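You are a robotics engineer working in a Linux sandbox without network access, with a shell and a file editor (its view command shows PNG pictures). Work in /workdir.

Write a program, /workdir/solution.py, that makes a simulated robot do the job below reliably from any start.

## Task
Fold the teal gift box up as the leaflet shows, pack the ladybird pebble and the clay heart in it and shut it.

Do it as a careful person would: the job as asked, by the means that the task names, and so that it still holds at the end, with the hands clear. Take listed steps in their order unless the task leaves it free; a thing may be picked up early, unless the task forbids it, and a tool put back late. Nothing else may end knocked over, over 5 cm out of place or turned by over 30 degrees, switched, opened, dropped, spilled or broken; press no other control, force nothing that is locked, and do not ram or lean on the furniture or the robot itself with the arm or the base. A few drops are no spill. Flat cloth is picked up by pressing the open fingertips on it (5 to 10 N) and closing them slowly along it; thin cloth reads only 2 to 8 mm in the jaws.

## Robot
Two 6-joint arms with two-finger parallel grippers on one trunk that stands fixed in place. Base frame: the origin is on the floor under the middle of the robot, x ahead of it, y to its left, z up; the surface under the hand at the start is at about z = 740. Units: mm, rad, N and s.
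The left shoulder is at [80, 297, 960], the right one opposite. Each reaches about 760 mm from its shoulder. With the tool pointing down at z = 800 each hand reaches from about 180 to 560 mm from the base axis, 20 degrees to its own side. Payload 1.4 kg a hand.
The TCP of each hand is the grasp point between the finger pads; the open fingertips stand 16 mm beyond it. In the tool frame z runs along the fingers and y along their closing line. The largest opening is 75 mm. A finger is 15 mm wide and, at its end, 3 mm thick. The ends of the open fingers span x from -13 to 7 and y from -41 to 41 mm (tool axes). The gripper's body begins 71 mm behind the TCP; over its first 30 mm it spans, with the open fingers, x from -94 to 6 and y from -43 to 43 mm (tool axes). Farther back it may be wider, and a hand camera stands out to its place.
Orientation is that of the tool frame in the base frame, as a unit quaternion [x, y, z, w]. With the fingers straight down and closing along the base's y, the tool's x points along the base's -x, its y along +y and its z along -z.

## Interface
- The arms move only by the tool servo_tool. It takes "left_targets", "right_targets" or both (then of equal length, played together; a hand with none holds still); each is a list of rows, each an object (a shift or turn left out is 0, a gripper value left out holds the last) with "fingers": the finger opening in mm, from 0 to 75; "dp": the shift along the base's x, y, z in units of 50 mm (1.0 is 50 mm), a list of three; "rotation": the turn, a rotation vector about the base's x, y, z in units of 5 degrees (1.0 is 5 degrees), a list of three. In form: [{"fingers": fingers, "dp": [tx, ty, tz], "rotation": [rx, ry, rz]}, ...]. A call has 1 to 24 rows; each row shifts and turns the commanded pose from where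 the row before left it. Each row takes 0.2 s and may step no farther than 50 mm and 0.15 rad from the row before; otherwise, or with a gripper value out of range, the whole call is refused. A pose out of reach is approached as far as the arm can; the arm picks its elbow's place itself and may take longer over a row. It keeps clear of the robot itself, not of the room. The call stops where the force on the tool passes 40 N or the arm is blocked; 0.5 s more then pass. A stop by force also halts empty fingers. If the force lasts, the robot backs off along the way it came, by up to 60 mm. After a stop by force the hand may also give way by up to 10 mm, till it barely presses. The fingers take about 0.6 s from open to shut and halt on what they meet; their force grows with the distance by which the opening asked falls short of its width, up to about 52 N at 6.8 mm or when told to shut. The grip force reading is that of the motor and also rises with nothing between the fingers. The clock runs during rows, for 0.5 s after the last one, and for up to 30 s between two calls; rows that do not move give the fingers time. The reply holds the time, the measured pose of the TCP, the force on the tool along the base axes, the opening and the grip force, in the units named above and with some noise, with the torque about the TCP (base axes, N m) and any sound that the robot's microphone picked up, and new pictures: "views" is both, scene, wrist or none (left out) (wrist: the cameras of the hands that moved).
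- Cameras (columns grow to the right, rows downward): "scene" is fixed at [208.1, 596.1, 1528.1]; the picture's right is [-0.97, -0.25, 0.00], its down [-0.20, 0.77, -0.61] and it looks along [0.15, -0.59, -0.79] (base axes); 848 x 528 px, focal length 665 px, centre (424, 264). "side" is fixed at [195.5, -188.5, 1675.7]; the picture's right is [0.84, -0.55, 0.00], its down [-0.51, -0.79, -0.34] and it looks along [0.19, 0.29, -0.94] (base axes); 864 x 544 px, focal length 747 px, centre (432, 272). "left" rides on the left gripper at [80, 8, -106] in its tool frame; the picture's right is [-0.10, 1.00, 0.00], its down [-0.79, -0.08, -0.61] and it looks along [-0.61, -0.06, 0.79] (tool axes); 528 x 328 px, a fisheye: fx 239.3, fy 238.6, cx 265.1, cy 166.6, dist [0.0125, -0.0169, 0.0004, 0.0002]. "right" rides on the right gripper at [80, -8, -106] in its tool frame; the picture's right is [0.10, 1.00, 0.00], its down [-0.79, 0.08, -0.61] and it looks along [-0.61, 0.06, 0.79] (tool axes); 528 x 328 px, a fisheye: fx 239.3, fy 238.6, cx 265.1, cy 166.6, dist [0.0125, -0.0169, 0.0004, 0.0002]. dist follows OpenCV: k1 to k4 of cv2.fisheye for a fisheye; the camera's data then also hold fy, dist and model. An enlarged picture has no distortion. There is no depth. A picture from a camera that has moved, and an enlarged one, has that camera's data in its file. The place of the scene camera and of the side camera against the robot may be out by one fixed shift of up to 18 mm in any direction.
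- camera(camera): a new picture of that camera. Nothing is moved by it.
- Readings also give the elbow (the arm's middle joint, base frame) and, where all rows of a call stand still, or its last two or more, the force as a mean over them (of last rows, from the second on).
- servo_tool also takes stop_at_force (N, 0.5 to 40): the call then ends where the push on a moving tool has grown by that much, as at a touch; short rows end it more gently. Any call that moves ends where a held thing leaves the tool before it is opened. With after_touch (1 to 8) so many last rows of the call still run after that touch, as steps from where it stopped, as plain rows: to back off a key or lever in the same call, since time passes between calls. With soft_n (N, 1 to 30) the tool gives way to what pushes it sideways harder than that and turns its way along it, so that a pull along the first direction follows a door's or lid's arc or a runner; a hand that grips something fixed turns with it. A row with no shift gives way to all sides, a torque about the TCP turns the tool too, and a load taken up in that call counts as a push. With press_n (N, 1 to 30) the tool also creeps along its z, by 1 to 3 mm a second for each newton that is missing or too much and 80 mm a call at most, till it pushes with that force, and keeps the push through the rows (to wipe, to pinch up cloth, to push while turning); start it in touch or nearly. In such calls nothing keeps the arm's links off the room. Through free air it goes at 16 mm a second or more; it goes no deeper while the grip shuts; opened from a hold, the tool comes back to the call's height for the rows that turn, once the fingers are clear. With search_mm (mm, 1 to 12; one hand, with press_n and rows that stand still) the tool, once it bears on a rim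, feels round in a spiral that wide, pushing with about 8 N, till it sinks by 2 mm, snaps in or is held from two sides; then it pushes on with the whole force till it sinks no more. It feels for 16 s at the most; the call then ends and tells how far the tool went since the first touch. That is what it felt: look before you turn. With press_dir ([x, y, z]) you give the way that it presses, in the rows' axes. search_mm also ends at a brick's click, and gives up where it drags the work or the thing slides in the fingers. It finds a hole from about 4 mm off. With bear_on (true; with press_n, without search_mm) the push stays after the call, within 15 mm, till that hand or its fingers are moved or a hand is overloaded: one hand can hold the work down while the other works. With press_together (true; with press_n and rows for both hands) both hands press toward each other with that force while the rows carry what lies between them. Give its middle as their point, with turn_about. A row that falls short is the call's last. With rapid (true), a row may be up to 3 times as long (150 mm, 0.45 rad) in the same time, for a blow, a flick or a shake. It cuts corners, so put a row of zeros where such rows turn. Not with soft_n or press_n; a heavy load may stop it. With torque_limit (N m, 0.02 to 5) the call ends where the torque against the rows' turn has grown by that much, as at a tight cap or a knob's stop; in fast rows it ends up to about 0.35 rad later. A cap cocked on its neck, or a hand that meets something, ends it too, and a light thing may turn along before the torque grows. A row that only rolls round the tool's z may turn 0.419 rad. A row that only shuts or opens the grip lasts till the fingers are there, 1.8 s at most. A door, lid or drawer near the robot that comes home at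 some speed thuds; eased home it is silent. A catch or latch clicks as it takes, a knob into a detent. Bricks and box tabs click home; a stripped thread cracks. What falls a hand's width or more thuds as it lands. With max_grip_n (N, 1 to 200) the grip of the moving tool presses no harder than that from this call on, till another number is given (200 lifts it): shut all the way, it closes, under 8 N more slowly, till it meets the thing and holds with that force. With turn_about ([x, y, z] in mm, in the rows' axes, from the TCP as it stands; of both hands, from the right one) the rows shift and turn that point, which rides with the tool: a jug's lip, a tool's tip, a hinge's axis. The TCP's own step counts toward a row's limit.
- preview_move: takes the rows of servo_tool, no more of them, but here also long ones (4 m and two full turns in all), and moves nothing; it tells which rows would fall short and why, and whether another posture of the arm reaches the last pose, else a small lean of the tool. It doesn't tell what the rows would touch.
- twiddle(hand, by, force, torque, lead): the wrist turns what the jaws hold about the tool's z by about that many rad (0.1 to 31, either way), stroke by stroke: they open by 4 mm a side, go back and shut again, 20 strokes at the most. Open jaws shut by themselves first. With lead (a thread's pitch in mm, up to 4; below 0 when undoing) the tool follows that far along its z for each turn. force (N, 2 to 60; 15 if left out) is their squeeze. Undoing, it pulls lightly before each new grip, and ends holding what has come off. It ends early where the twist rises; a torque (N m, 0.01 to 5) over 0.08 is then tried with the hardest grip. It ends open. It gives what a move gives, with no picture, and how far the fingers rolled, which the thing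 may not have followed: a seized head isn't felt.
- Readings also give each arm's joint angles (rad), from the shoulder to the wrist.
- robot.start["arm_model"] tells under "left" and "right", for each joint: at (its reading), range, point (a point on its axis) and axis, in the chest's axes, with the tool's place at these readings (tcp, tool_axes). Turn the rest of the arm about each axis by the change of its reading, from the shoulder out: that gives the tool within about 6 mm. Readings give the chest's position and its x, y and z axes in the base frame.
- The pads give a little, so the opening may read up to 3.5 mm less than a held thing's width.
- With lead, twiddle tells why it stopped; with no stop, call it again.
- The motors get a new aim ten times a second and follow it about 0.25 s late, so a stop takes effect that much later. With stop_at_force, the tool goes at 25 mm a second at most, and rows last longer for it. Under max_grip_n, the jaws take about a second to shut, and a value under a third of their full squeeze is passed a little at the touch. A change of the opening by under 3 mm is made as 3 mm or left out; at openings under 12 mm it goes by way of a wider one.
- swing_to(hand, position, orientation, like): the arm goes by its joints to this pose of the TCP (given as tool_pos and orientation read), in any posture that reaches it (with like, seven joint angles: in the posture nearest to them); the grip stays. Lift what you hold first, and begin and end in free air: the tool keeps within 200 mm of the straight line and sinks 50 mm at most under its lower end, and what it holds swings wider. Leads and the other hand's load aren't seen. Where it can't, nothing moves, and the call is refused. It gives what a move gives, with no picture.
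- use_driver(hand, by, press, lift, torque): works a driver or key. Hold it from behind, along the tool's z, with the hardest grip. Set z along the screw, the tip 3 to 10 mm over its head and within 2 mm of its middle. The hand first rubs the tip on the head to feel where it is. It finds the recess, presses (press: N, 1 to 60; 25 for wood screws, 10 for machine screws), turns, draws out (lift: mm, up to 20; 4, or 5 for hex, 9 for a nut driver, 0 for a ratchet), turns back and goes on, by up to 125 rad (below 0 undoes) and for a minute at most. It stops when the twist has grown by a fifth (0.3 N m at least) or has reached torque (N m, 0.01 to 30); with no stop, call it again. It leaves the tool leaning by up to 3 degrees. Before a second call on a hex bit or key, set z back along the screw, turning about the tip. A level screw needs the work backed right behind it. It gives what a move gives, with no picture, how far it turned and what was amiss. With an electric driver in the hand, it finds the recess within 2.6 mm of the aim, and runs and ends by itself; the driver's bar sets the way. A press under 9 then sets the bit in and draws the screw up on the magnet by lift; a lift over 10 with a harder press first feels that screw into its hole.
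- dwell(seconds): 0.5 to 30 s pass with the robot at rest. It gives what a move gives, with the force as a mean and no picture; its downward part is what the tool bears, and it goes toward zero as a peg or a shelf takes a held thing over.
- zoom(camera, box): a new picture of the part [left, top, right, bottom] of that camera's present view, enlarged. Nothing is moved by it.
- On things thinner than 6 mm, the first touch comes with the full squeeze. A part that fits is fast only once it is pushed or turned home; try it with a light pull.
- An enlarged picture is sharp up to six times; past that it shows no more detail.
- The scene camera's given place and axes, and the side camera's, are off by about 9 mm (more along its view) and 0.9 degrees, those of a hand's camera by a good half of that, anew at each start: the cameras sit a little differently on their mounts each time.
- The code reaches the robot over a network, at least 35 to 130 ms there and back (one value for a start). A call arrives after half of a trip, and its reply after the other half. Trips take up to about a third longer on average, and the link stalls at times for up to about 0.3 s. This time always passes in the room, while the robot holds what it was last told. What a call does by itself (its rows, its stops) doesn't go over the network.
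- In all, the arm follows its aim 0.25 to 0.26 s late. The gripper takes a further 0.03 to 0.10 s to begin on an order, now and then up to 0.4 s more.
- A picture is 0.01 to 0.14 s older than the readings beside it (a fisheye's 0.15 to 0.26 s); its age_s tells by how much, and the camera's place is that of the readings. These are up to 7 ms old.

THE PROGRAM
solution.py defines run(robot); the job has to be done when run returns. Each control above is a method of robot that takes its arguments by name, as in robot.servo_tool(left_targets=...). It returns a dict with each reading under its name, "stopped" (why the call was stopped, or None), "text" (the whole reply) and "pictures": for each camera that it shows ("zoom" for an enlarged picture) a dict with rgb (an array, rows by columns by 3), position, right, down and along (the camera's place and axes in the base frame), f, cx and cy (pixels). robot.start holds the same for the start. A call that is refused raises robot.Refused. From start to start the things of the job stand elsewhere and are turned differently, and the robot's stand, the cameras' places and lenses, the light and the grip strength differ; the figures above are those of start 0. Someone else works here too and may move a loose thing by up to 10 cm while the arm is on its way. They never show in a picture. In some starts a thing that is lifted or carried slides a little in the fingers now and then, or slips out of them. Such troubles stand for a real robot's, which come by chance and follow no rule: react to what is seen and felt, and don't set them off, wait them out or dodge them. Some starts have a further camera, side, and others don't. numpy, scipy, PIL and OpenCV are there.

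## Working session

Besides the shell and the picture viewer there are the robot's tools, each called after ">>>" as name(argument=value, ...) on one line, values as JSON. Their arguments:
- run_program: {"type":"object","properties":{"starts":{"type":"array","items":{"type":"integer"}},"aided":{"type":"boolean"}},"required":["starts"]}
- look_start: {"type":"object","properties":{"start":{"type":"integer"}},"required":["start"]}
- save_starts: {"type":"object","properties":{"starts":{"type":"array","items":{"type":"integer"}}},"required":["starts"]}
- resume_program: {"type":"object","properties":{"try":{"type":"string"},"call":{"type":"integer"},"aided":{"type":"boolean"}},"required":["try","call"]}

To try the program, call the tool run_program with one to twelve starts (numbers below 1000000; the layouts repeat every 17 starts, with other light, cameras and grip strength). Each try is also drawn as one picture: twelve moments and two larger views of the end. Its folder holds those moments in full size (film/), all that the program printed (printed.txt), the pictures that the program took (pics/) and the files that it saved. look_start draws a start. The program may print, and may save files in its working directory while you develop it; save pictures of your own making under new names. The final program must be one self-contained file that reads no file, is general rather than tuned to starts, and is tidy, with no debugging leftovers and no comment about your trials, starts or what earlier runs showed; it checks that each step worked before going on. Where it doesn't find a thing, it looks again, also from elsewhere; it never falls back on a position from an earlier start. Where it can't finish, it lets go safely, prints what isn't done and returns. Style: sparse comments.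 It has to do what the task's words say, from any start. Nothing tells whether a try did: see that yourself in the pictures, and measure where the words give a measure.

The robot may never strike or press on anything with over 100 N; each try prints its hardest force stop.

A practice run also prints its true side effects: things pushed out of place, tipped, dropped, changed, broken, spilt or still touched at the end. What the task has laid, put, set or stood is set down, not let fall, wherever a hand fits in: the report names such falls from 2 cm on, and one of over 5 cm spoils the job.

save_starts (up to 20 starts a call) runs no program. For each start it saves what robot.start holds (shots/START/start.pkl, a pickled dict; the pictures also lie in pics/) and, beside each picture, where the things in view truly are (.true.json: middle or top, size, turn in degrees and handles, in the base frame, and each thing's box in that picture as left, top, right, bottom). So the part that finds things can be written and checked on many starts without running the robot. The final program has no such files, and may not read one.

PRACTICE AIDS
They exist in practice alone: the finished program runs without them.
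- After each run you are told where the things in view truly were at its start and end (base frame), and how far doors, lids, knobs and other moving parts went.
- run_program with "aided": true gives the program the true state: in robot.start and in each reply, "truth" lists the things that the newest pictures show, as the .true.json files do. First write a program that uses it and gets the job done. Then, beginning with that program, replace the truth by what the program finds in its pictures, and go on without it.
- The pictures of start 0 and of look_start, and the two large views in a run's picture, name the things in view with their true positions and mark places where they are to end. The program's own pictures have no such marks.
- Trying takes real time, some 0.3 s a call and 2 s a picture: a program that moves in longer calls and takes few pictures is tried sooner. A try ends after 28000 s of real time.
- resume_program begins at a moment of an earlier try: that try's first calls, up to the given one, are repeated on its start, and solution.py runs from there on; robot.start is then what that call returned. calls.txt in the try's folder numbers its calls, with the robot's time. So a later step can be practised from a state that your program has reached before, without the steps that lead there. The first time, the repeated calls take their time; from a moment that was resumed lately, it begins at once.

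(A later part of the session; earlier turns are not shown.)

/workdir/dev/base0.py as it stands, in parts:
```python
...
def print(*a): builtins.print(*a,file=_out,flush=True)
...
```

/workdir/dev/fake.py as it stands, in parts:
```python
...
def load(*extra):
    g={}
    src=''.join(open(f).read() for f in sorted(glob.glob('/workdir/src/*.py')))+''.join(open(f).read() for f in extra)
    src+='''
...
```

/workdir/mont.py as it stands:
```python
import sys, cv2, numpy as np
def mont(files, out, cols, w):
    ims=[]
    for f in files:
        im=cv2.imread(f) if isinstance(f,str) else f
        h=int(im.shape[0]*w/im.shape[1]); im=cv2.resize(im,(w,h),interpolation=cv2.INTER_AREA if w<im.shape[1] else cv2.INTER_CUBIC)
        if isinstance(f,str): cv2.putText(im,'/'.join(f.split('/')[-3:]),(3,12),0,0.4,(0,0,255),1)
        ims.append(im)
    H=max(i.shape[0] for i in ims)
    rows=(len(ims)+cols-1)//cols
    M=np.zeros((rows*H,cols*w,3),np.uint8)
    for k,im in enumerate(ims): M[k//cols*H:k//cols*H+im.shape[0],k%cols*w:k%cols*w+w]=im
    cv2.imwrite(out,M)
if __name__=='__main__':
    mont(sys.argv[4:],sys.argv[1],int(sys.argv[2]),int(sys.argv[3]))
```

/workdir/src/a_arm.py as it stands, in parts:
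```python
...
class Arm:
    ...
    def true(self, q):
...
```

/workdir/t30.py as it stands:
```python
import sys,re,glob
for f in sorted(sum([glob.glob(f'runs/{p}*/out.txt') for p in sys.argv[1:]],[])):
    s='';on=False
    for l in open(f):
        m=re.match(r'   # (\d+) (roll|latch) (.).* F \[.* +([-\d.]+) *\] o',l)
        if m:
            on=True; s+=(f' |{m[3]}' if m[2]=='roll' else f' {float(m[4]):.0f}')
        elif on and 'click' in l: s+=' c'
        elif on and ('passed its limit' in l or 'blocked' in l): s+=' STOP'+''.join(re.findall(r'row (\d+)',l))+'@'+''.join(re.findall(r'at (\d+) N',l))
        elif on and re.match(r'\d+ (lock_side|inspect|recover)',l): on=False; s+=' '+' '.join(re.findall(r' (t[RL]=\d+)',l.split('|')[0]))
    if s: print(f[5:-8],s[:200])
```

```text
truly, at the start (base frame, mm): teal gift box middle [481.0, 57.0, 741.0], turned -110.0 degrees; ladybird pebble middle [652.0, 219.0, 751.0], turned -163.0 degrees; teal gift box inside top [485.0, 56.0, 743.0], turned -110.0 degrees; clay heart middle [507.0, -321.0, 748.0], turned -128.0 degrees; teal gift box right inner wall middle [419.0, -113.0, 741.0], turned to -0.0 degrees (shut 90.0, open 0.0); teal gift box right wall top middle [430.0, -82.0, 741.0], turned to -0.0 degrees (shut 90.0, open 0.0); teal gift box right front ear middle [373.0, -12.0, 741.0], turned to -0.0 degrees (shut 90.0, open 0.0); teal gift box right outer wall middle [442.0, -50.0, 741.0], turned to -0.0 degrees (shut 90.0, open 0.0); teal gift box right back ear middle [520.0, -65.0, 741.0], turned to 0.0 degrees (shut 90.0, open 0.0); teal gift box front wall middle [406.0, 84.0, 741.0], turned to 0.0 degrees (shut 90.0, open 0.0); mercury ball middle [473.0, 663.0, 773.0], turned -170.0 degrees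; teal gift box right lid wing middle [597.0, -85.0, 741.0], turned to 0.0 degrees (shut 90.0, open 0.0); teal gift box back wall middle [556.0, 30.0, 741.0], turned to -0.0 degrees (shut 90.0, open 0.0); teal gift box left front ear middle [442.0, 179.0, 741.0], turned to -0.0 degrees (shut 90.0, open 0.0); teal gift box lid middle [629.0, 3.0, 741.0], turned to -0.0 degrees (shut 90.0, open 0.0); teal gift box left outer wall middle [520.0, 164.0, 741.0], turned to -0.0 degrees (shut 90.0, open 0.0)
truly, at the end (base frame, mm): teal gift box middle [416.0, -1.0, 741.0], turned -90.0 degrees; ladybird pebble middle [413.0, 26.0, 754.0], turned -161.0 degrees; teal gift box inside top [420.0, -1.0, 743.0], turned -90.0 degrees; clay heart middle [413.0, -22.0, 751.0], turned 137.0 degrees; teal gift box right wall top middle [416.0, -81.0, 802.0], turned to 91.6 degrees (shut 90.0, open 0.0); teal gift box left wall top middle [417.0, 79.0, 802.0], turned to 92.8 degrees (shut 90.0, open 0.0); teal gift box right front ear middle [388.0, -81.0, 771.0], turned to 89.5 degrees (shut 90.0, open 0.0); teal gift box right outer wall middle [416.0, -85.0, 772.0], turned to 89.6 degrees (shut 90.0, open 0.0); teal gift box right inner wall middle [416.0, -78.0, 773.0], turned to 87.7 degrees (shut 90.0, open 0.0); teal gift box left front ear middle [389.0, 79.0, 771.0], turned to 90.0 degrees (shut 90.0, open 0.0); teal gift box left outer wall middle [417.0, 82.0, 772.0], turned to 89.6 degrees (shut 90.0, open 0.0); teal gift box right lid wing middle [417.0, -71.0, 778.0], turned to 95.0 degrees (shut 90.0, open 0.0); teal gift box left inner wall middle [417.0, 75.0, 773.0], turned to 86.5 degrees (shut 90.0, open 0.0); teal gift box left lid wing middle [419.0, 68.0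, 778.0], turned to 96.0 degrees (shut 90.0, open 0.0); teal gift box left back ear middle [444.0, 78.0, 770.0], turned to 90.0 degrees (shut 90.0, open 0.0); teal gift box lid middle [417.0, -1.0, 800.0], turned to 91.5 degrees (shut 90.0, open 0.0)
truly, parts that move: teal gift box right inner wall turns from 90 (shut) to 0 (open) degrees: -0 at the start, -0 to 139.4 on the way, 87.7 at the end; teal gift box right wall top turns from 90 (shut) to 0 (open) degrees: -0 at the start, -6.5 to 93.3 on the way, 91.6 at the end; teal gift box right front ear turns from 90 (shut) to 0 (open) degrees: -0 at the start, -0 to 171.9 on the way, 89.5 at the end; teal gift box right outer wall turns from 90 (shut) to 0 (open) degrees: -0 at the start, -0.1 to 90.5 on the way, 89.6 at the end; teal gift box right back ear turns from 90 (shut) to 0 (open) degrees: 0 at the start, -0.9 to 165.5 on the way, 89.4 at the end; teal gift box front wall turns from 90 (shut) to 0 (open) degrees: 0 at the start, 0 to 124.8 on the way, 89.2 at the end; teal gift box right lid wing turns from 90 (shut) to 0 (open) degrees: 0 at the start, -0.6 to 167 on the way, 95 at the end; teal gift box back wall turns from 90 (shut) to 0 (open) degrees: -0 at the start, -0 to 93 on the way, 91.2 at the end

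start 53: the program ran to its end; ended at 1023 s after 582 calls; force stops 0; side effects: none; picture: runs/128_start53/film.png
truly, at the start (base frame, mm): teal gift box middle [276.0, 8.0, 741.0], turned -94.0 degrees; ladybird pebble middle [392.0, 143.0, 751.0], turned 69.0 degrees; teal gift box inside top [280.0, 8.0, 743.0], turned -94.0 degrees; clay heart middle [447.0, -345.0, 748.0], turned -122.0 degrees; teal gift box left outer wall middle [284.0, 122.0, 741.0], turned to -0.0 degrees (shut 90.0, open 0.0); teal gift box left back ear middle [361.0, 104.0, 741.0], turned to 0.0 degrees (shut 90.0, open 0.0); teal gift box left wall top middle [287.0, 156.0, 741.0], turned to -0.0 degrees (shut 90.0, open 0.0); teal gift box right back ear middle [347.0, -99.0, 741.0], turned to 0.0 degrees (shut 90.0, open 0.0); teal gift box right inner wall middle [263.0, -172.0, 741.0], turned to -0.0 degrees (shut 90.0, open 0.0); teal gift box left inner wall middle [289.0, 188.0, 741.0], turned to -0.0 degrees (shut 90.0, open 0.0); teal gift box right wall top middle [266.0, -139.0, 741.0], turned to -0.0 degrees (shut 90.0, open 0.0); teal gift box back wall middle [356.0, 2.0, 741.0], turned to -0.0 degrees (shut 90.0, open 0.0); teal gift box right outer wall middle [268.0, -106.0, 741.0], turned to -0.0 degrees (shut 90.0, open 0.0); teal gift box left front ear middle [205.0, 115.0, 741.0], turned to -0.0 degrees (shut 90.0, open 0.0); teal gift box right lid wing middle [426.0, -97.0, 741.0], turned to 0.0 degrees (shut 90.0, open 0.0); teal gift box left lid wing middle [440.0, 91.0, 741.0], turned to 0.0 degrees (shut 90.0, open 0.0)
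truly, at the end (base frame, mm): teal gift box middle [421.0, -3.0, 741.0], turned -92.0 degrees; ladybird pebble middle [421.0, 22.0, 754.0], turned 174.0 degrees; teal gift box inside top [425.0, -3.0, 743.0], turned -92.0 degrees; clay heart middle [419.0, -24.0, 751.0], turned 137.0 degrees; teal gift box right wall top middle [418.0, -83.0, 802.0], turned to 91.0 degrees (shut 90.0, open 0.0); teal gift box left wall top middle [424.0, 77.0, 802.0], turned to 92.2 degrees (shut 90.0, open 0.0); teal gift box right outer wall middle [418.0, -86.0, 772.0], turned to 89.5 degrees (shut 90.0, open 0.0); teal gift box left front ear middle [396.0, 78.0, 771.0], turned to 89.4 degrees (shut 90.0, open 0.0); teal gift box right front ear middle [390.0, -82.0, 771.0], turned to 89.4 degrees (shut 90.0, open 0.0); teal gift box left outer wall middle [425.0, 81.0, 772.0], turned to 89.6 degrees (shut 90.0, open 0.0); teal gift box right inner wall middle [418.0, -79.0, 773.0], turned to 88.3 degrees (shut 90.0, open 0.0); teal gift box left inner wall middle [424.0, 74.0, 773.0], turned to 87.1 degrees (shut 90.0, open 0.0); teal gift box right lid wing middle [420.0, -73.0, 778.0], turned to 94.6 degrees (shut 90.0, open 0.0); teal gift box left lid wing middle [426.0, 68.0, 778.0], turned to 93.8 degrees (shut 90.0, open 0.0); teal gift box right back ear middle [445.0, -84.0, 770.0], turned to 89.5 degrees (shut 90.0, open 0.0); teal gift box left back ear middle [451.0, 76.0, 770.0], turned to 90.0 degrees (shut 90.0, open 0.0)
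truly, parts that move: teal gift box left outer wall turns from 90 (shut) to 0 (open) degrees: -0 at the start, -1.1 to 90.5 on the way, 89.6 at the end; teal gift box left back ear turns from 90 (shut) to 0 (open) degrees: 0 at the start, -1 to 167.7 on the way, 90 at the end; teal gift box left wall top turns from 90 (shut) to 0 (open) degrees: -0 at the start, -0.3 to 93.4 on the way, 92.2 at the end; teal gift box right back ear turns from 90 (shut) to 0 (open) degrees: 0 at the start, -1 to 163.8 on the way, 89.5 at the end; teal gift box right inner wall turns from 90 (shut) to 0 (open) degrees: -0 at the start, -0 to 137.1 on the way, 88.3 at the end; teal gift box left inner wall turns from 90 (shut) to 0 (open) degrees: -0 at the start, -0 to 136.6 on the way, 87.1 at the end; teal gift box right wall top turns from 90 (shut) to 0 (open) degrees: -0 at the start, -0.2 to 93.2 on the way, 91 at the end; teal gift box back wall turns from 90 (shut) to 0 (open) degrees: -0 at the start, -0 to 93 on the way, 91.2 at the end
```

```bash
cd /workdir; cp bak/solution_116.py solution.py; python3 sm.py 128 'trouble|TROUBLE|ABORT|FAIL|Error|limit|reach|blocked|thud|shut_lid' 14; python3 t30.py 128
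```

```text
== runs/128_start44
trouble: the left arm can't reach [466 38 828]
trouble: the left arm can't reach [465 38 828]
trouble: the left arm can't reach [465 38 828]
trouble: the left arm can't reach [465 39 828]
ABORT
== runs/128_start45
TROUBLE it didn't work out
== runs/128_start46
588 shut_lid [425 7.2 -92] tuck=61 | tuck=-3 tL=-6 iL=5 iR=5
615 shut_lid [424 6.6 -92] | tL=-4 iL=5 tR=-5 iR=5
== runs/128_start47
594 shut_lid [432 -0. -89] | tL=-4 iL=5
621 shut_lid [432 -0.7 -89] | iL=5
== runs/128_start48
534 shut_lid [424 1. -86] | tR=-5
561 shut_lid [422 0.3 -87] lid=92 | iL=4 tR=-5
== runs/128_start49
trouble: the clay heart isn't to be seen
trouble: the clay heart isn't to be seen
trouble: the clay heart isn't to be seen
trouble: the clay heart isn't to be seen
ABORT
== runs/128_start50
 >> 400 stopped in row 6 (right hand): the force on the tool passed its limit at 40 N
659 shut_lid [425 7.4 -86]
686 shut_lid [425 7.1 -87]
== runs/128_start51
 >> 350 stopped in row 8 (right hand): the force on the tool passed its limit at 55 N
574 shut_lid [430 8. -91] | iR=4
601 shut_lid [430 7.6 -92] | tR=-4 iR=4
== runs/128_start52
539 shut_lid [428 -2.3 -90] | iL=5
567 shut_lid [428 -3.1 -90] | iL=5
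== runs/128_start53
555 shut_lid [419 0.3 -91]
582 shut_lid [418 -0.2 -91] | tL=-4 iL=4
128_start45  |R c 22 tR=92 |L c 23 tL=92
128_start46  |R 18 25 20 24 20 26 24 27 25 c 30 tR=79 |L c 22 tL=92 tR=77
128_start47  |R c 23 tR=92 |L c 22 tL=92 tR=91
128_start48  |R c 22 tR=93 |L c 18 tR=91
128_start49  |R c 18  |L c 17 tL=91
128_start50  |R STOP6@40 4 27 26 28 28 32 30 c 34 tR=80 |L 23 26 c 26 tL=91 tR=78
128_start51  |R c STOP8@55 3 tR=90 |L 17 c 23 tL=92
128_start52  |R 21 26 c 23 tR=90 |L c 22 
128_start53  |R c 22  |L 21 c 27 tL=90 tR=91
```

```bash
cd /workdir; python3 sm.py 128_start44 . 12; python3 sm.py 128_start45 'tuck|hold_tray' 16; python3 sm.py 128_start49 'heart|pebble|packed' 12; grep '# .* tuck' runs/128_start45/out.txt | cut -c1-140; grep -h "turn_tuck" runs/128_start{46,47,48,50,51,52,53}/out.txt | grep -o "tuck=[0-9][0-9]" | tr '\n' ' '
```

```text
== runs/128_start44
404 turn_ear [417 -18 -86] beL=100 | feR=10 beR=5 BAD
409 ear [426, -23] -87 0 front=66 feL=170 beL=100
415 turn_ear [417 -19 -86] front=66 feL=99 beL=100 | back=-2 feR=10 beR=5 BAD
422 turn_ears [417 -19 -86] | feR=10 beR=5 BAD
trouble: the left arm can't reach [466 38 828]
433 recover [416 -19 -86]
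trouble: the left arm can't reach [465 38 828]
439 recover [416 -19 -86] feL=99
trouble: the left arm can't reach [465 38 828]
445 recover [416 -19 -86] feL=99
trouble: the left arm can't reach [465 39 828]
ABORT
== runs/128_start45
479 hold_tray [428 -7.2 -89] | tR=-5 iR=5
487 tuck [426, -3.0] -88 0 lid=4 tuck=66
494 turn_tuck [428 -6.8 -89] back=91 tuck=37 | err [ 2.4 0.9 -0.2] iR=5
501 tuck [426, -3.0] -88 0 tuck=66
508 turn_tuck [428 -6.9 -89] tuck=41 | err [ 2. 0.7 -0.2] iR=5
515 tuck [426, -3.0] -88 0 lid=3 tuck=62
522 turn_tuck [428 -6.8 -89] | iR=5
529 tuck [426, -2.0] -88 0 lid=4 tuck=55
536 turn_tuck [428 -7.2 -89] | err [2.2 1.1 0.1] iR=5
544 tuck [425, -3.0] -89 0 tuck=58
551 turn_tuck [427 -7.2 -89] tuck=46 | err [ 2.1 1.1 -0.4] iL=4 iR=5
559 tuck [425, -3.0] -89 0 tuck=59
566 turn_tuck [427 -7.2 -89] tuck=50 | iL=4 iR=5
== runs/128_start49
86 ladybird pebble [372 262 -69 ] 751 0 err [0.1 1.4] -3
100 ladybird pebble [509 296 -26 ] 751 0 err [1.5 1.3] -4
trouble: the clay heart isn't to be seen
trouble: the clay heart isn't to be seen
541 ladybird pebble [509 296 -26 ] 751 0 err [1.4 1.5] -4
556 packed [416 -0.4 -85] front=90 | iR=5
558 ladybird pebble 748
trouble: the clay heart isn't to be seen
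trouble: the clay heart isn't to be seen
   # 485 tuck R p [ 33.1  30.5 145.8] err [ 1.1  7.8 15.1] F [-0.3 -1.4  2.1] o 29.3 g 1.7
   # 499 tuck R p [ 32.2  30.5 143.9] err [ 0.2 10.1 20.5] F [-0.7 -2.2  3.1] o 34.6 g 2.2
   # 513 tuck R p [ 31.2  33.4 141.7] err [-0.8 12.1 23.8] F [-0.8 -1.   1.3] o 36.5 g 1.5
   # 527 tuck R p [ 33.7  40.3 137.5] err [ 1.7 16.2 23.1] F [ 0.6 -0.7  0.2] o 35.7 g 2.2
   # 542 tuck R p [ 34.3  44.6 136.7] err [ 2.3 15.7 25. ] F [ 0.6 -2.9  4.1] o 36.9 g 1.0
   # 557 tuck R p [ 35.9  50.  136. ] err [ 3.9 15.5 25.7] F [-0.1 -2.7  1.9] o 35.3 g 0.4
tuck=63 tuck=46 tuck=51 tuck=55 tuck=64 tuck=42 tuck=46 tuck=58 tuck=44 tuck=56 tuck=64 tuck=59 
```

```bash
cd /workdir; cat src/c_world.py; ls runs/128_start49/pics | tail -30 | tr '\n' ' '; ls runs/128_start49/pics | wc -l; cat t25.py
```

```text
def arc(x, y, rx, ry, first, last):
    return [(x + rx * cos(a), y + ry * sin(a)) for a in steps(first, last, 20)]


class Item:
    """A thing to be packed: its colour, its outline at several heights, and its grips (x, y, turn of the jaws)."""

    def __init__(self, name, hues, saturation, outline, layers, grips):
        self.name, self.hues, self.saturation, self.grips = name, hues, saturation, grips
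        self.layers = np.array([[(scale * x, scale * y, z) for x, y in outline] for z, scale in layers])
        self.convex, self.place = cv2.isContourConvex(np.float32(outline)), None

    def colour(self, rgb):
        hue, saturation, value = cv2.split(cv2.cvtColor(rgb / 255, cv2.COLOR_RGB2HSV))
        return ((hue - self.hues[0]) % 360 < self.hues[1] - self.hues[0]) & (saturation > self.saturation) & (value > 0.14)

    def sightings(self, view):
        """For each patch of this colour: how well the shape fits it, and at which place."""
        def stamp(outlines):
            image = np.zeros((200, 200), np.uint8)
            for outline in outlines:
                cv2.fillPoly(image, [np.int32((view.ground(outline, 11) - centre + 100) * 8)], 1, shift=3)
            moments = cv2.moments(image)
            return image, np.array([moments["m10"], moments["m01"]]) / max(moments["m00"], 1)

        mask = self.colour(cv2.resize(view.rgb, None, fx=2, fy=2))
        for contour in cv2.findContours(np.uint8(mask), cv2.RETR_EXTERNAL, cv2.CHAIN_APPROX_NONE)[0]:
            outline = (cv2.convexHull(contour) if self.convex else contour)[:, 0] / 2 - 0.25
            patch = view.ground(outline, 11)
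            if view.rays(outline)[:, 2].max() > -0.2 or not 500 < cv2.contourArea(np.float32(patch)) < 5000:
                continue
            centre, fits = patch.mean(0), []
            seen, middle = stamp([outline])
            for yaw in range(0, 360, 6):
                model, offset = stamp(view.project(apply(on_table(*centre, yaw), self.layers)))
                model = np.roll(model, np.round(middle - offset).astype(int), (1, 0))
                fits.append((np.count_nonzero(model & seen) / np.count_nonzero(model | seen), *centre + middle - offset, yaw))
            yield max(fits)


def make_items():
    pebble = Item("ladybird pebble", (347, 372), 0.42, arc(0, 0, 23.5, 18.5, 0, 340), [(11 + 11 * sin(a), cos(a)) for a in range(-60, 61, 20)],
                  [(0, 0, turn) for turn in (0, 20, -20, 90)])
    heart = Item("clay heart", (300, 347), 0.19, [(0, -20), *arc(11, 7, 13, 13, -49, 148), *arc(-11, 7, 13, 13, 32, 229)],
                 [(z, 1) for z in steps(0, 17, 4)], [(-5, 3, 41), (5, 3, -41)])
    return {-1: pebble, 1: heart}


class Table:
    """A map of the bare table round the blank."""

    GRID = np.stack(np.meshgrid(np.arange(80, 900, 5), np.arange(-600, 600, 5), [TABLE], indexing="ij"), -1)[:, :, 0]

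    def __init__(self, views, place):
        apart = np.min([panel.beyond(apply(inv(on_table(*place)), self.GRID)) for panel in PANELS.values()], 0)
        shades = [np.full(self.GRID.shape, np.nan)]
        for view in views:
            rgb = cv2.remap(view.rgb, np.float32(view.project(self.GRID)), None, cv2.INTER_LINEAR) + 5
            seen = view.shows(self.GRID) & (unit(view.pose[:3, 3] - self.GRID)[..., 2] > 0.35)
            beside = seen & (apart > 8) & (apart < 60)
            if beside.sum() > 60:
                shades.append(np.where(seen[..., None], rgb / np.percentile(rgb[beside], 65, axis=0), np.nan))
        shades, count = np.log(shades), np.isfinite(shades).sum(0)
        red, green, blue = np.moveaxis(np.take_along_axis(np.sort(shades, 0), count[None] // 2, 0)[0], 2, 0)
        tinted = ((2 * green - red - blue > 0.17) | (red - blue > 0.14 + 0.15 * np.abs(green))) & (apart > 10)
        x, y, middle = self.GRID[:, 0, 0], self.GRID[0, :, 1], apply(on_table(*place), PIVOT)
        rows = ((green > 0.25) | tinted)[:, np.abs(y - middle[1]) < 280].mean(1) > 0.4
        self.near_edge = x[rows & (x < middle[0] - 60)].max(initial=150)
        tints = (np.maximum(red - blue, 0.7 * (2 * green - red - blue)) > 0.08) & (apart > 10)
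        columns = tints[np.abs(x - self.near_edge - 220) < 160].mean(0) > 0.6
        across = np.minimum(y - y[columns & (y < middle[1])].max(initial=-560), y[columns & (y > middle[1])].min(initial=560) - y)

        drawn = ((shades @ (-1, 0.5, 0.5) > 0.4).sum(0) > 0.2 * count[..., 0]) & (apart > 25)
        stand = self.leaflet(np.nan_to_num(red).clip(0, 0.25), ndi.uniform_filter(1.0 * drawn, 9), middle[0] + 100)
        behind, along, _ = np.moveaxis(apply(inv(stand), self.GRID), 2, 0)
        self.margins = np.minimum(np.maximum(-behind, np.minimum(np.abs(along) - 220, 40 - behind)), across)
        self.balls = np.array([(*apply(stand, (s * sin(30) + 26, t, s * cos(30) - 15)), 38) for s, t in product(steps(20, 270, 42), steps(-195, 195, 40))])
        self.shade = np.exp(np.dstack([red, green, blue]))

    def lookup(self, image, P, outside=0):
        return ndi.map_coordinates(image, np.moveaxis((np.atleast_2d(P)[..., :2] - self.GRID[0, 0, :2]) / 5, -1, 0), order=1, cval=outside)

    def leaflet(self, white, drawn, nearest):
        """The pose of the leaflet's foot: a straight white border with teal drawings behind it."""
        feet = np.array([on_table(*place) for place in product(steps(nearest, 880, 6), range(-250, 251, 10), range(-30, 31, 3))])

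        def mean(image, behind, along=steps(-210, 210, 20)):
            return self.lookup(image, feet[:, None, :, 3] + behind * feet[:, None, :, 0] + np.c_[along] * feet[:, None, :, 1]).mean(1)

        border = mean(white, 8) - mean(white, -8) - 0.1 * mean(white, 4, [-250, -235, 235, 250])
        scores = border * np.minimum(mean(drawn, 60) + 0.1, 0.4)
        return feet[scores.argmax()] if scores.max() > 0.01 else on_table(900, 0, 0)

    def margin(self, P):
        """How far these points lie from whatever bounds the bare table at its back and sides."""
        return self.lookup(self.margins, P, -100)
634_right.json 634_right.png 639_right.json 639_right.png 642_right.json 642_right.png 646_zoom.json 646_zoom.png 647_zoom.json 647_zoom.png 648_zoom.json 648_zoom.png 651_left.json 651_left.png 656_left.json 656_left.png 659_left.json 659_left.png 663_left.json 663_left.png 666_left.json 666_left.png 669_right.json 669_right.png 672_right.json 672_right.png 677_right.json 677_right.png 680_right.json 680_right.png 392
import glob,zlib,base64,os
from t16 import *
from mont import mont
def state(f):
    g={}; exec(open(f).read(),g); return pickle.loads(zlib.decompress(base64.b64decode(g['STATE'])))
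def survey(st):
    fs=sorted(glob.glob(f'runs/*_start{st}/mark_survey.txt'))
    if not fs:
        j,views,_=loaded(st); return j,views
    d=os.path.dirname(fs[-1]); S=state(fs[-1]); FR.start=dict(pickle.load(open('shots/7/start.pkl','rb')),**S['start']); j=Fake(FR); j.place=S['job']['place']
    for h in NAME: vars(j.arms[h]).update(S['arms'][h]); j.items[h].place=S['items'][h]
    raw,qs=pickle.load(open(sorted(glob.glob(d+'/cal*.pkl'))[0],'rb')); views=[]
    for (p,pose,balls),(name,q) in zip(raw,qs):
        v=View(dict(p,rgb=cv2.imdecode(p['rgb'],1)[...,::-1]),pose,balls); v.pose=j.arms[-1 if name=='left' else 1].camera(q); views.append(v)
    return j,views
if __name__=='__main__':
    import matplotlib
```

```bash
cd /workdir; sed -n 1,62p src/c_view.py; rm -f v/m.png; python3 mont.py v/m.png 2 528 runs/128_start49/pics/{669,672,677,680}_right.png
```

```text
THETA = np.linspace(0, 1.4, 1400)


class View:
    """A picture, the pose of its camera, and the balls of the robot that may hide things in it."""

    def __init__(self, picture, pose, balls):
        self.pose, self.hits = pose, {}
        self.centre, self.focal = np.array([picture["cx"], picture["cy"]]), np.array([picture["f"], picture.get("fy", picture["f"])])
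        self.radii = THETA * (1 + THETA[:, None] ** (2, 4, 6, 8) @ picture["dist"]) if picture.get("model") == "fisheye" else np.tan(THETA)
        self.rgb = cv2.GaussianBlur(picture["rgb"].astype(np.float32), (0, 0), 0.7)
        self.size = np.array(self.rgb.shape[1::-1])
        self.tint = self.rgb @ np.float32([-1, 0.5, 0.5])
        self.purity = self.tint / (self.rgb @ np.float32([1, 0.5, 0.5]) + 10)
        self.teal = np.clip((self.purity - 0.17) / 0.16, 0, 1)
        self.clear = self.sight(balls)

    def project(self, P):
        d = apply(inv(self.pose), P)
        r = np.hypot(d[..., 0], d[..., 1]) + 1e-9
        return d[..., :2] * (np.interp(np.arctan2(r, d[..., 2]), THETA, self.radii) / r)[..., None] * self.focal + self.centre

    def rays(self, pixels):
        d = (pixels - self.centre) / self.focal
        theta = np.interp(norm(d, axis=-1, keepdims=True), self.radii, THETA)
        return np.concatenate([unit(d) * np.sin(theta), np.cos(theta)], -1) @ self.pose[:3, :3].T

    def ground(self, pixels, height):
        rays, origin = self.rays(pixels), self.pose[:3, 3]
        return origin[:2] + rays[..., :2] * (TABLE + height - origin[2]) / np.minimum(rays[..., 2:], -0.01)

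    def sight(self, balls):
        """How far each pixel sees before it meets the robot."""
        pixels = np.stack(np.meshgrid(*(np.arange(1.5, n, 4) for n in self.size)), -1)
        rays = self.rays(pixels)
        depth = 2000.0 * (rays @ self.pose[:3, 2] > 0.52)
        for *centre, radius in balls:
            to = centre - self.pose[:3, 3]
            depth = np.where(rays @ to > np.sqrt(abs(to @ to - (radius + 3) ** 2)), np.minimum(depth, norm(to) - radius), depth)
        return cv2.resize(depth.astype(np.float32), self.size, interpolation=cv2.INTER_NEAREST)

    def shows(self, P):
        return sample(self.clear, self.project(P), 0) > norm(P - self.pose[:3, 3], axis=-1)

    def meet(self, rays, name, T):
        """Which rays meet this panel, how far off, and whether on a teal face rather than a cut edge."""
        panel, origin = PANELS[name], self.pose[:, 3]
        to = apply(T, panel.middle) - origin[:3]
        near = np.flatnonzero(rays @ to > np.sqrt(max(to @ to - panel.radius ** 2, 0)))
        planes = panel.planes @ inv(T)
        speed = planes[:, :3] @ rays[near].T + 1e-12
        t = -(planes @ origin)[:, None] / speed
        enter = np.where(speed < 0, t, -1)
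        depth = enter.max(0)
        hit = (depth > 0) & (depth < np.where(speed > 0, t, np.inf).min(0))
        return near[hit], depth[hit], panel.teal[enter[:, hit].argmax(0)]

    @cached_property
    def grid(self):
        pixels = np.random.default_rng(0).uniform(0, self.size - 1, (16000, 2))
```

View /workdir/v/m.png

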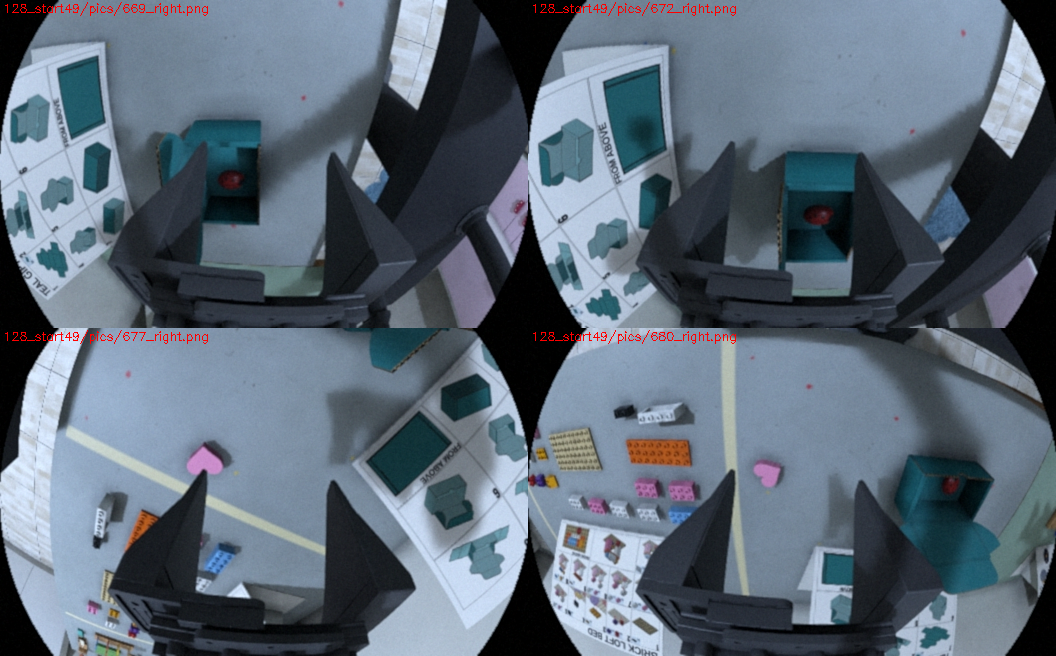

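>>> save_starts(starts=[1000,1001,1002,1003,1004,1005,1006,1007,1008,1009,1010,1011,1012,1013,1014,1015,1016,1017,1018,49])

```text
shots/1000: start.pkl, pics/000_scene.true.json, pics/000_right.true.json, pics/000_left.true.json, pics/000_side.true.json
shots/1001: start.pkl, pics/000_scene.true.json, pics/000_right.true.json, pics/000_left.true.json, pics/000_side.true.json
shots/1002: start.pkl, pics/000_scene.true.json, pics/000_right.true.json, pics/000_left.true.json, pics/000_side.true.json
shots/1003: start.pkl, pics/000_scene.true.json, pics/000_right.true.json, pics/000_left.true.json, pics/000_side.true.json
shots/1004: start.pkl, pics/000_scene.true.json, pics/000_right.true.json, pics/000_left.true.json, pics/000_side.true.json
shots/1005: start.pkl, pics/000_scene.true.json, pics/000_right.true.json, pics/000_left.true.json, pics/000_side.true.json
shots/1006: start.pkl, pics/000_scene.true.json, pics/000_right.true.json, pics/000_left.true.json, pics/000_side.true.json
shots/1007: start.pkl, pics/000_scene.true.json, pics/000_right.true.json, pics/000_left.true.json, pics/000_side.true.json
shots/1008: start.pkl, pics/000_scene.true.json, pics/000_right.true.json, pics/000_left.true.json, pics/000_side.true.json
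shots/1009: start.pkl, pics/000_scene.true.json, pics/000_right.true.json, pics/000_left.true.json, pics/000_side.true.json
shots/1010: start.pkl, pics/000_scene.true.json, pics/000_right.true.json, pics/000_left.true.json, pics/000_side.true.json
shots/1011: start.pkl, pics/000_scene.true.json, pics/000_right.true.json, pics/000_left.true.json, pics/000_side.true.json
shots/1012: start.pkl, pics/000_scene.true.json, pics/000_right.true.json, pics/000_left.true.json, pics/000_side.true.json
shots/1013: start.pkl, pics/000_scene.true.json, pics/000_right.true.json, pics/000_left.true.json, pics/000_side.true.json
shots/1014: start.pkl, pics/000_scene.true.json, pics/000_right.true.json, pics/000_left.true.json, pics/000_side.true.json
shots/1015: start.pkl, pics/000_scene.true.json, pics/000_right.true.json, pics/000_left.true.json, pics/000_side.true.json
shots/1016: start.pkl, pics/000_scene.true.json, pics/000_right.true.json, pics/000_left.true.json, pics/000_side.true.json
shots/1017: start.pkl, pics/000_scene.true.json, pics/000_right.true.json, pics/000_left.true.json, pics/000_side.true.json
shots/1018: start.pkl, pics/000_scene.true.json, pics/000_right.true.json, pics/000_left.true.json, pics/000_side.true.json
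shots/49: start.pkl, pics/000_scene.true.json, pics/000_right.true.json, pics/000_left.true.json, pics/000_side.true.json
```

```bash
cd /workdir; ls shots | tr '\n' ' '; ls shots/1000 shots/1000/pics; python3 -c "
import json;d=json.load(open('shots/1000/pics/000_right.true.json'));print([t for t in (d if isinstance(d,list) else d['things']) if 'heart' in t['name'] or 'pebble' in t['name']])"; ls runs/*/cal*.pkl | sed 's/.*start//; s/\/.*//' | sort -nu | tr '\n' ' '
```

```text
0 1 10 1000 1001 1002 1003 1004 1005 1006 1007 1008 1009 1010 1011 1012 1013 1014 1015 1016 1017 1018 11 12 13 14 15 16 2 3 4 49 5 6 7 8 9 shots/1000:
pics
start.pkl

shots/1000/pics:
000_left.json
000_left.png
000_left.true.json
000_right.json
000_right.png
000_right.true.json
000_scene.json
000_scene.png
000_scene.true.json
000_side.json
000_side.png
000_side.true.json
[{'name': 'ladybird pebble', 'centre': [596.0, 260.0, 751.0], 'size': [48.0, 38.0, 22.0], 'yaw': -159.0, 'tilt': 0, 'foot_top_z': [740.0, 762.0], 'box': [390, 219, 402, 231]}, {'name': 'clay heart', 'centre': [479.0, -266.0, 748.0], 'size': [48.0, 40.0, 17.0], 'yaw': 64.0, 'tilt': 0, 'foot_top_z': [740.0, 757.0], 'box': [165, 157, 183, 174]}]
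0 1 2 3 4 5 7 8 9 10 11 15 16 17 18 19 20 21 22 23 24 25 26 27 28 29 30 31 32 33 36 44 45 46 47 48 49 50 51 52 53 
```

```bash
cd /workdir && wc -l src/* && cat src/a_arm.py src/b_box.py
```

```text
  223 src/a_arm.py
   91 src/b_box.py
  172 src/c_view.py
   98 src/c_world.py
  169 src/d_hands.py
  158 src/d_sight.py
  337 src/e_job.py
  329 src/f_job.py
   12 src/g_run.py
 1589 total
import re
from contextlib import suppress
from functools import cache, cached_property
from itertools import product

import cv2
import numpy as np
from scipy import ndimage as ndi
from scipy.optimize import least_squares
from scipy.spatial import KDTree
from scipy.spatial.transform import Rotation

NAME = {-1: "left", 1: "right"}
TABLE = 740.0
TIP = np.array([1.0, 0.0, 16.0])
STIFFNESS = np.array([80.0, 80.0, 80.0, 10.0, 10.0, 10.0])
FRICTION = np.radians([0.2, 0.36, 0.44, 0.36, 0.24, 0.28])
BACKLASH = np.radians([0.12, 0.04, 0, 0, 0.04, 0.05])
SAG = np.radians([0, 0.05, 0.02, 0.45, 0.5, 0])
WEIGHTS = np.triu(np.ones((6, 6))) * np.array([0, 1.47, 0.98, 0.47, 0.4, 0.6]) * 9.81e-3

# Balls (x, y, z, radius) that cover a finger, the rest of the hand and a carried thing, from the fingertips.
FINGER = np.array([(0, 0, -5, 5), (-6, 0, -17, 9), (-3, 0, -33, 9), (-23, 0, -33, 10), (-9, 3, -55, 15), (-36, 3, -55, 16), (-12, 9, -76, 19), (-48, 8, -76, 21)])
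PALM = np.array([(x, y, -102, 21) for x in (-13, -45, -77) for y in (-27, 0, 27)] + [(-45, 0, -138, 35), (-45, 0, -178, 40), (22, 0, -115, 12), (48, 0, -122, 14), (88, 0, -132, 32)])
CARGO = np.array([(0, 0, -5, 22)])

inv, norm = np.linalg.inv, np.linalg.norm


class Trouble(Exception):
    pass


def cos(deg):
    return np.cos(np.radians(deg))


def sin(deg):
    return np.sin(np.radians(deg))


def rot(v):
    return cv2.Rodrigues(np.asarray(v, float))[0]


def rotvec(R):
    return Rotation.from_matrix(R).as_rotvec()


def unit(v):
    v = np.asarray(v, float)
    return v / (norm(v, axis=-1, keepdims=True) + 1e-12)


def wrap(deg):
    return (deg + 180) % 360 - 180


def steps(a, b, size):
    return np.linspace(a, b, int(np.ceil(abs(b - a) / size)) + 1)


def frame(p=(0, 0, 0), R=np.eye(3)):
    T = np.eye(4)
    T[:3, :3], T[:3, 3] = R, p
    return T


def twist(x):
    return frame(x[:3], rot(x[3:6]))


def on_table(x, y, yaw):
    return frame([x, y, TABLE], rot([0, 0, np.radians(yaw)]))


def turn_about(point, axis, deg):
    R = rot(np.radians(deg) * np.asarray(axis))
    return frame(point - R @ point, R)


def apply(T, P):
    return np.asarray(P, float) @ T[:3, :3].T + T[:3, 3]


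def blend(A, B, s):
    return frame(A[:3, 3] + s * (B - A)[:3, 3], rot(s * rotvec(B[:3, :3] @ A[:3, :3].T)) @ A[:3, :3])


def tool(point, wrist, camera, side=1):
    """Fingertips at point, with the wrist and the camera that way from them; side -1 mirrors all in x."""
    mirror = np.array([side, 1.0, 1.0])
    z, x = -unit(wrist * mirror), camera * mirror
    x = unit(x - z * (z @ x))
    return frame(point * mirror, np.c_[x, np.cross(z, x), z])


def shifted(T, *by):
    return frame(by) @ T


def backed(T, by):
    return T @ frame([0, 0, -by])


def camera_pose(picture):
    return frame(picture["position"], rot(rotvec(np.c_[picture["right"], picture["down"], picture["along"]])))


class Arm:
    """Kinematics of one arm, as its motors read it and as it truly stands."""

    KEEP = [0, 1, 3, 4, 5, 6]

    def __init__(self, name, start):
        model, chest = start["arm_model"][name], np.array(start["chest position"])
        self.name = name
        self.at, self.range, point, axis = (np.array(model[k])[self.KEEP] for k in ("at", "range", "point", "axis"))
        self.point, self.axis = point + chest, unit(axis)
        self.tcp = frame(model["tcp"] + chest, rot(rotvec(np.array(model["tool_axes"]).T)))
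        self.errors = np.zeros(18)  # joint offsets, arm's foot, camera's mount
        self.read(start)
        self.settle()
        self.mount = inv(self.reading) @ camera_pose(start["pictures"][name])

    def read(self, reply):
        get = lambda key: np.array(reply[f"{self.name}_{key}"])
        self.reading = frame(get("tool_pos"), Rotation.from_quat(get("orientation")).as_matrix())
        self.q = self.solve(self.reading, get("joint angles")[self.KEEP], self.nominal)[0]
        self.opening = float(get("opening"))

    def settle(self):
        self.command, self.aim_q, self.load, self.lead = self.reading, self.q, np.zeros(6), np.zeros(6)

    def nominal(self, q):
        R, t = np.eye(3), np.zeros(3)
        points, axes = np.empty((6, 3)), np.empty((6, 3))
        for j, (p, a) in enumerate(zip(self.point, self.axis)):
            points[j], axes[j] = R @ p + t, R @ a
            R = R @ rot(a * (q[j] - self.at[j]))
            t = points[j] - R @ p
        return frame(t, R) @ self.tcp, points, axes

    def true(self, q):
        T, points, axes = self.nominal(q)
        centres = np.array([points[0], points[1:3].mean(0), points[2:4].mean(0), *points[4:], apply(T, [-44, 0, -95])])
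        lever = WEIGHTS @ centres - WEIGHTS.sum(1)[:, None] * points
        torque = axes[:, 1] * lever[:, 0] - axes[:, 0] * lever[:, 1]
        T, points, axes = self.nominal(q + self.errors[:6] + SAG * torque)
        foot = frame(self.point[0]) @ twist(self.errors[6:12]) @ frame(-self.point[0])
        return foot @ T @ frame(TIP), apply(foot, points), axes @ foot[:3, :3].T

    def camera(self, q):
        return self.true(q)[0] @ frame(-TIP) @ self.mount @ twist(self.errors[12:])

    def solve(self, goal, q, model):
        for _ in range(30):
            T, points, axes = model(q)
            miss = np.r_[goal[:3, 3] - T[:3, 3], 200 * rotvec(goal[:3, :3] @ T[:3, :3].T)]
            if norm(miss) < 0.03:
                break
            J = np.c_[np.cross(axes, T[:3, 3] - points), 200 * axes]
            step = np.linalg.solve(J @ J.T + (20 + miss @ miss / 4) * np.eye(6), J @ miss)
            q = np.clip(q + step * min(1, 0.5 / np.abs(step).max()), *self.range.T)
        return q, norm(miss)

    def posture(self, goal):
        """Joint angles for goal, or None if the arm can't take it with room to spare."""
        out = apply(goal, [-45, 0, -182]) - self.point[0]
        q, miss = self.solve(goal, np.array([-np.arctan2(out[1], out[0]), 0.8, 1.5, 0.8, 1.57, 0]), self.true)
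        spare = min(*(q - self.range[:, 0]), *(self.range[:, 1] - q))
        bulk = apply(goal, [[88, 0, -132], [-45, 0, -110], [-45, 0, -182]])
        near_trunk = (bulk[:, 0] < [203, 240, 230]) & (bulk[:, 2] < 950)
        cramped = near_trunk.any() or norm((bulk[0] - self.point[0])[:2]) < 120
        return q if miss < 1 and spare > 0.08 and q[2] > 0.55 and not cramped else None

    def balls(self, q, opening, carrying=False):
        T, points, axes = self.true(q)
        finger = FINGER + (0, opening / 2, 0, 0)
        hand = np.r_[finger, finger * (1, -1, 1, 1), PALM, CARGO[:carrying]]
        links = [apply(T, [-45, 0, -182]) + 68 * axes[4], *np.linspace(points[3], points[2], 5)]
        return np.c_[np.r_[apply(T, hand[:, :3]), links], np.r_[hand[:, 3], [40] * 6]]

    @property
    def pose(self):
        return self.true(self.q)[0]

    @property
    def aim(self):
        return self.true(self.aim_q)[0]

    @property
    def torque(self):
        T, points, axes = self.true(self.aim_q)
        return np.c_[np.cross(axes, T[:3, 3] - points), axes] @ self.load / 1000

    @property
    def links(self):
        return self.q - BACKLASH * self.lead / FRICTION - 1.35 * SAG * self.torque

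    def target(self, goal, load):
        """The command that brings the tips to goal and has the soft joints push there with load."""
        q = self.solve(goal, self.aim_q, self.true)[0]
        self.lead = np.clip(self.lead + 1.6 * (q - self.aim_q), -FRICTION, FRICTION)
        self.aim_q, self.load = q, load
        return self.nominal(q + self.lead + self.torque * (1 / STIFFNESS + SAG))[0]

    def rows(self, pairs):
        self.trail = [self.command]
        for target, opening in pairs:
            old, new = self.command, self.command if target is None else target
            shift, turn = (new - old)[:3, 3], rotvec(new[:3, :3] @ old[:3, :3].T)
            part = 1 / max(1, norm(shift) / 49, norm(turn) / 0.148)
            self.command = blend(old, new, part)
            self.trail.append(self.command)
            row = {"dp": (part * shift / 50).tolist(), "rotation": (part * np.degrees(turn) / 5).tolist()}
            yield row if opening is None else dict(row, fingers=float(opening))

    def fall_short(self, row, by):
        """Unlike a stop, a row that falls short leaves the command where it had got to."""
        old, new = self.trail[row - 1:row + 1]
        self.settle()
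        self.command = blend(new, old, min(1, by / (0.1 + norm((new - old)[:3, 3]))))


CARD = 3.0
PIVOT = np.array([0.0, 37, 0])  # the flat blank needs least room to turn about this point
CORNER = [(47.5 + 20 * cos(a), 241 + 20 * sin(a)) for a in (0, 30, 60, 90)]

# The flat blank, x along its length and y toward the lid. name: parent, hinge point, way out from it, outline.
MIDDLE = {
    "base": (None, (0, 0), (0, 1), [(83, -49), (83, 49)]),
    "front": ("base", (0, -49), (0, -1), [(80, -110), (80, -49)]),
    "back": ("base", (0, 49), (0, 1), [(80, 49), (80, 110)]),
    "lid": ("back", (0, 110), (0, 1), [(72.3, 110), (72.3, 204.3)]),
    "tuck": ("lid", (0, 204.3), (0, 1), [(67.5, 204.3), *CORNER]),
}
PAIRED = {
    "front ear": ("front", (80, 0), (1, 0), [(80, -108.3), (100, -106.5), (125, -91.5), (125, -52.5), (80, -52.5)]),
    "back ear": ("back", (80, 0), (1, 0), [(80, 52.5), (125, 52.5), (125, 91.5), (100, 106.5), (80, 108.3)]),
    "wing": ("lid", (72.3, 0), (1, 0), [(72.3, 112.5), (92, 119.5), (101, 126), (113, 138), (124.3, 153), (124.3, 181), (72.3, 199.6)]),
    "outer": ("base", (83, 0), (1, 0), [(83, -50.6), (144.2, -50.6), (144.2, 50.6), (83, 50.6)]),
    "top": ("outer", (144.2, 0), (1, 0), [(144.2, -46.5), (151, -46.3), (151, 46.3), (144.2, 46.5)]),
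    "inner": ("top", (151, 0), (1, 0), [(151, -46.3), (210.7, -43.8), (210.7, 43.8), (151, 46.3)]),
}


class Panel:
    def __init__(self, parent, hinge, out, outline):
        self.parent, self.outline = parent, np.array(outline, float)
        self.hinge, self.out = np.array([*hinge, CARD / 2]), np.array([*out, 0.0])
        self.axis = np.cross(self.out, [0, 0, 1])
        self.normals = unit(np.roll(self.outline, -1, 0) - self.outline)[:, ::-1] * (1, -1)

    def finish(self, children):
        """Sets up the solid's bounding planes, which of them are teal, and points along its edges."""
        middles = (self.outline + np.roll(self.outline, -1, 0)) / 2
        creases = np.any([np.abs((middles - p.hinge[:2]) @ p.out[:2]) < 0.1 for p in (self, *children)], 0)
        sides = np.c_[self.normals, np.zeros(len(middles)), -np.sum(self.normals * middles, 1)]
        self.planes, self.teal = np.r_[sides, [(0, 0, 1, -CARD), (0, 0, -1, 0)]], np.r_[creases, True, True]
        self.corners = np.c_[self.outline, np.full(len(middles), CARD / 2)]
        self.middle = self.corners.mean(0)
        self.radius = norm(self.corners - self.middle, axis=1).max() + 1
        edges = zip(self.outline, np.roll(self.outline, -1, 0) - self.outline, self.normals)
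        self.rim = np.array([(*a + s * unit(d), z, *n, 0) for a, d, n in edges for s in np.arange(2, norm(d) - 1, 4) for z in (0, CARD)])
        grid = np.array(list(product(range(-200, 201, 16), range(-104, 261, 16), [CARD / 2])))
        self.dots = grid[self.beyond(grid) < 0]

    def beyond(self, P):
        return (P[..., :2] @ self.normals.T - np.sum(self.normals * self.outline, 1)).max(-1)

    def distance(self, P):
        return np.hypot(np.maximum(self.beyond(P), 0), P[..., 2] - CARD / 2)


def make_panels():
    panels = {name: Panel(*spec[:3], spec[3] + [(-x, y) for x, y in spec[3][::-1]]) for name, spec in MIDDLE.items()}
    for side in NAME:
        for name, (parent, hinge, _, outline) in PAIRED.items():
            parent = (parent, side) if parent in PAIRED else parent
            panels[name, side] = Panel(parent, (side * hinge[0], 0), (side, 0), [(side * x, y) for x, y in outline[::side]])
    for name, panel in panels.items():
        panel.finish([child for child in panels.values() if child.parent == name])
        panel.hinges = [name, *panels[panel.parent].hinges] if panel.parent else []
    return panels


PANELS = make_panels()
HINGES = list(PANELS)[1:]


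def folded(angles, place=None):
    """For each panel, the transform from the flat blank to its folded place."""
    frames = {"base": np.eye(4) if place is None else on_table(*place)}
    for name in HINGES:
        panel = PANELS[name]
        frames[name] = frames[panel.parent] @ turn_about(panel.hinge, panel.axis, angles.get(name, 0))
    return frames


def dots(angles, place=None):
    return np.concatenate([apply(T, PANELS[name].dots) for name, T in folded(angles, place).items()])


def corners(angles, place):
    return np.concatenate([apply(T, PANELS[name].corners) for name, T in folded(angles, place).items()])


def turned(place, yaw):
    return np.r_[apply(on_table(*place), PIVOT)[:2] - apply(on_table(0, 0, yaw), PIVOT)[:2], yaw]


def flap(side, *angles):
    return dict(zip([("outer", side), ("top", side), ("inner", side)], angles))
```

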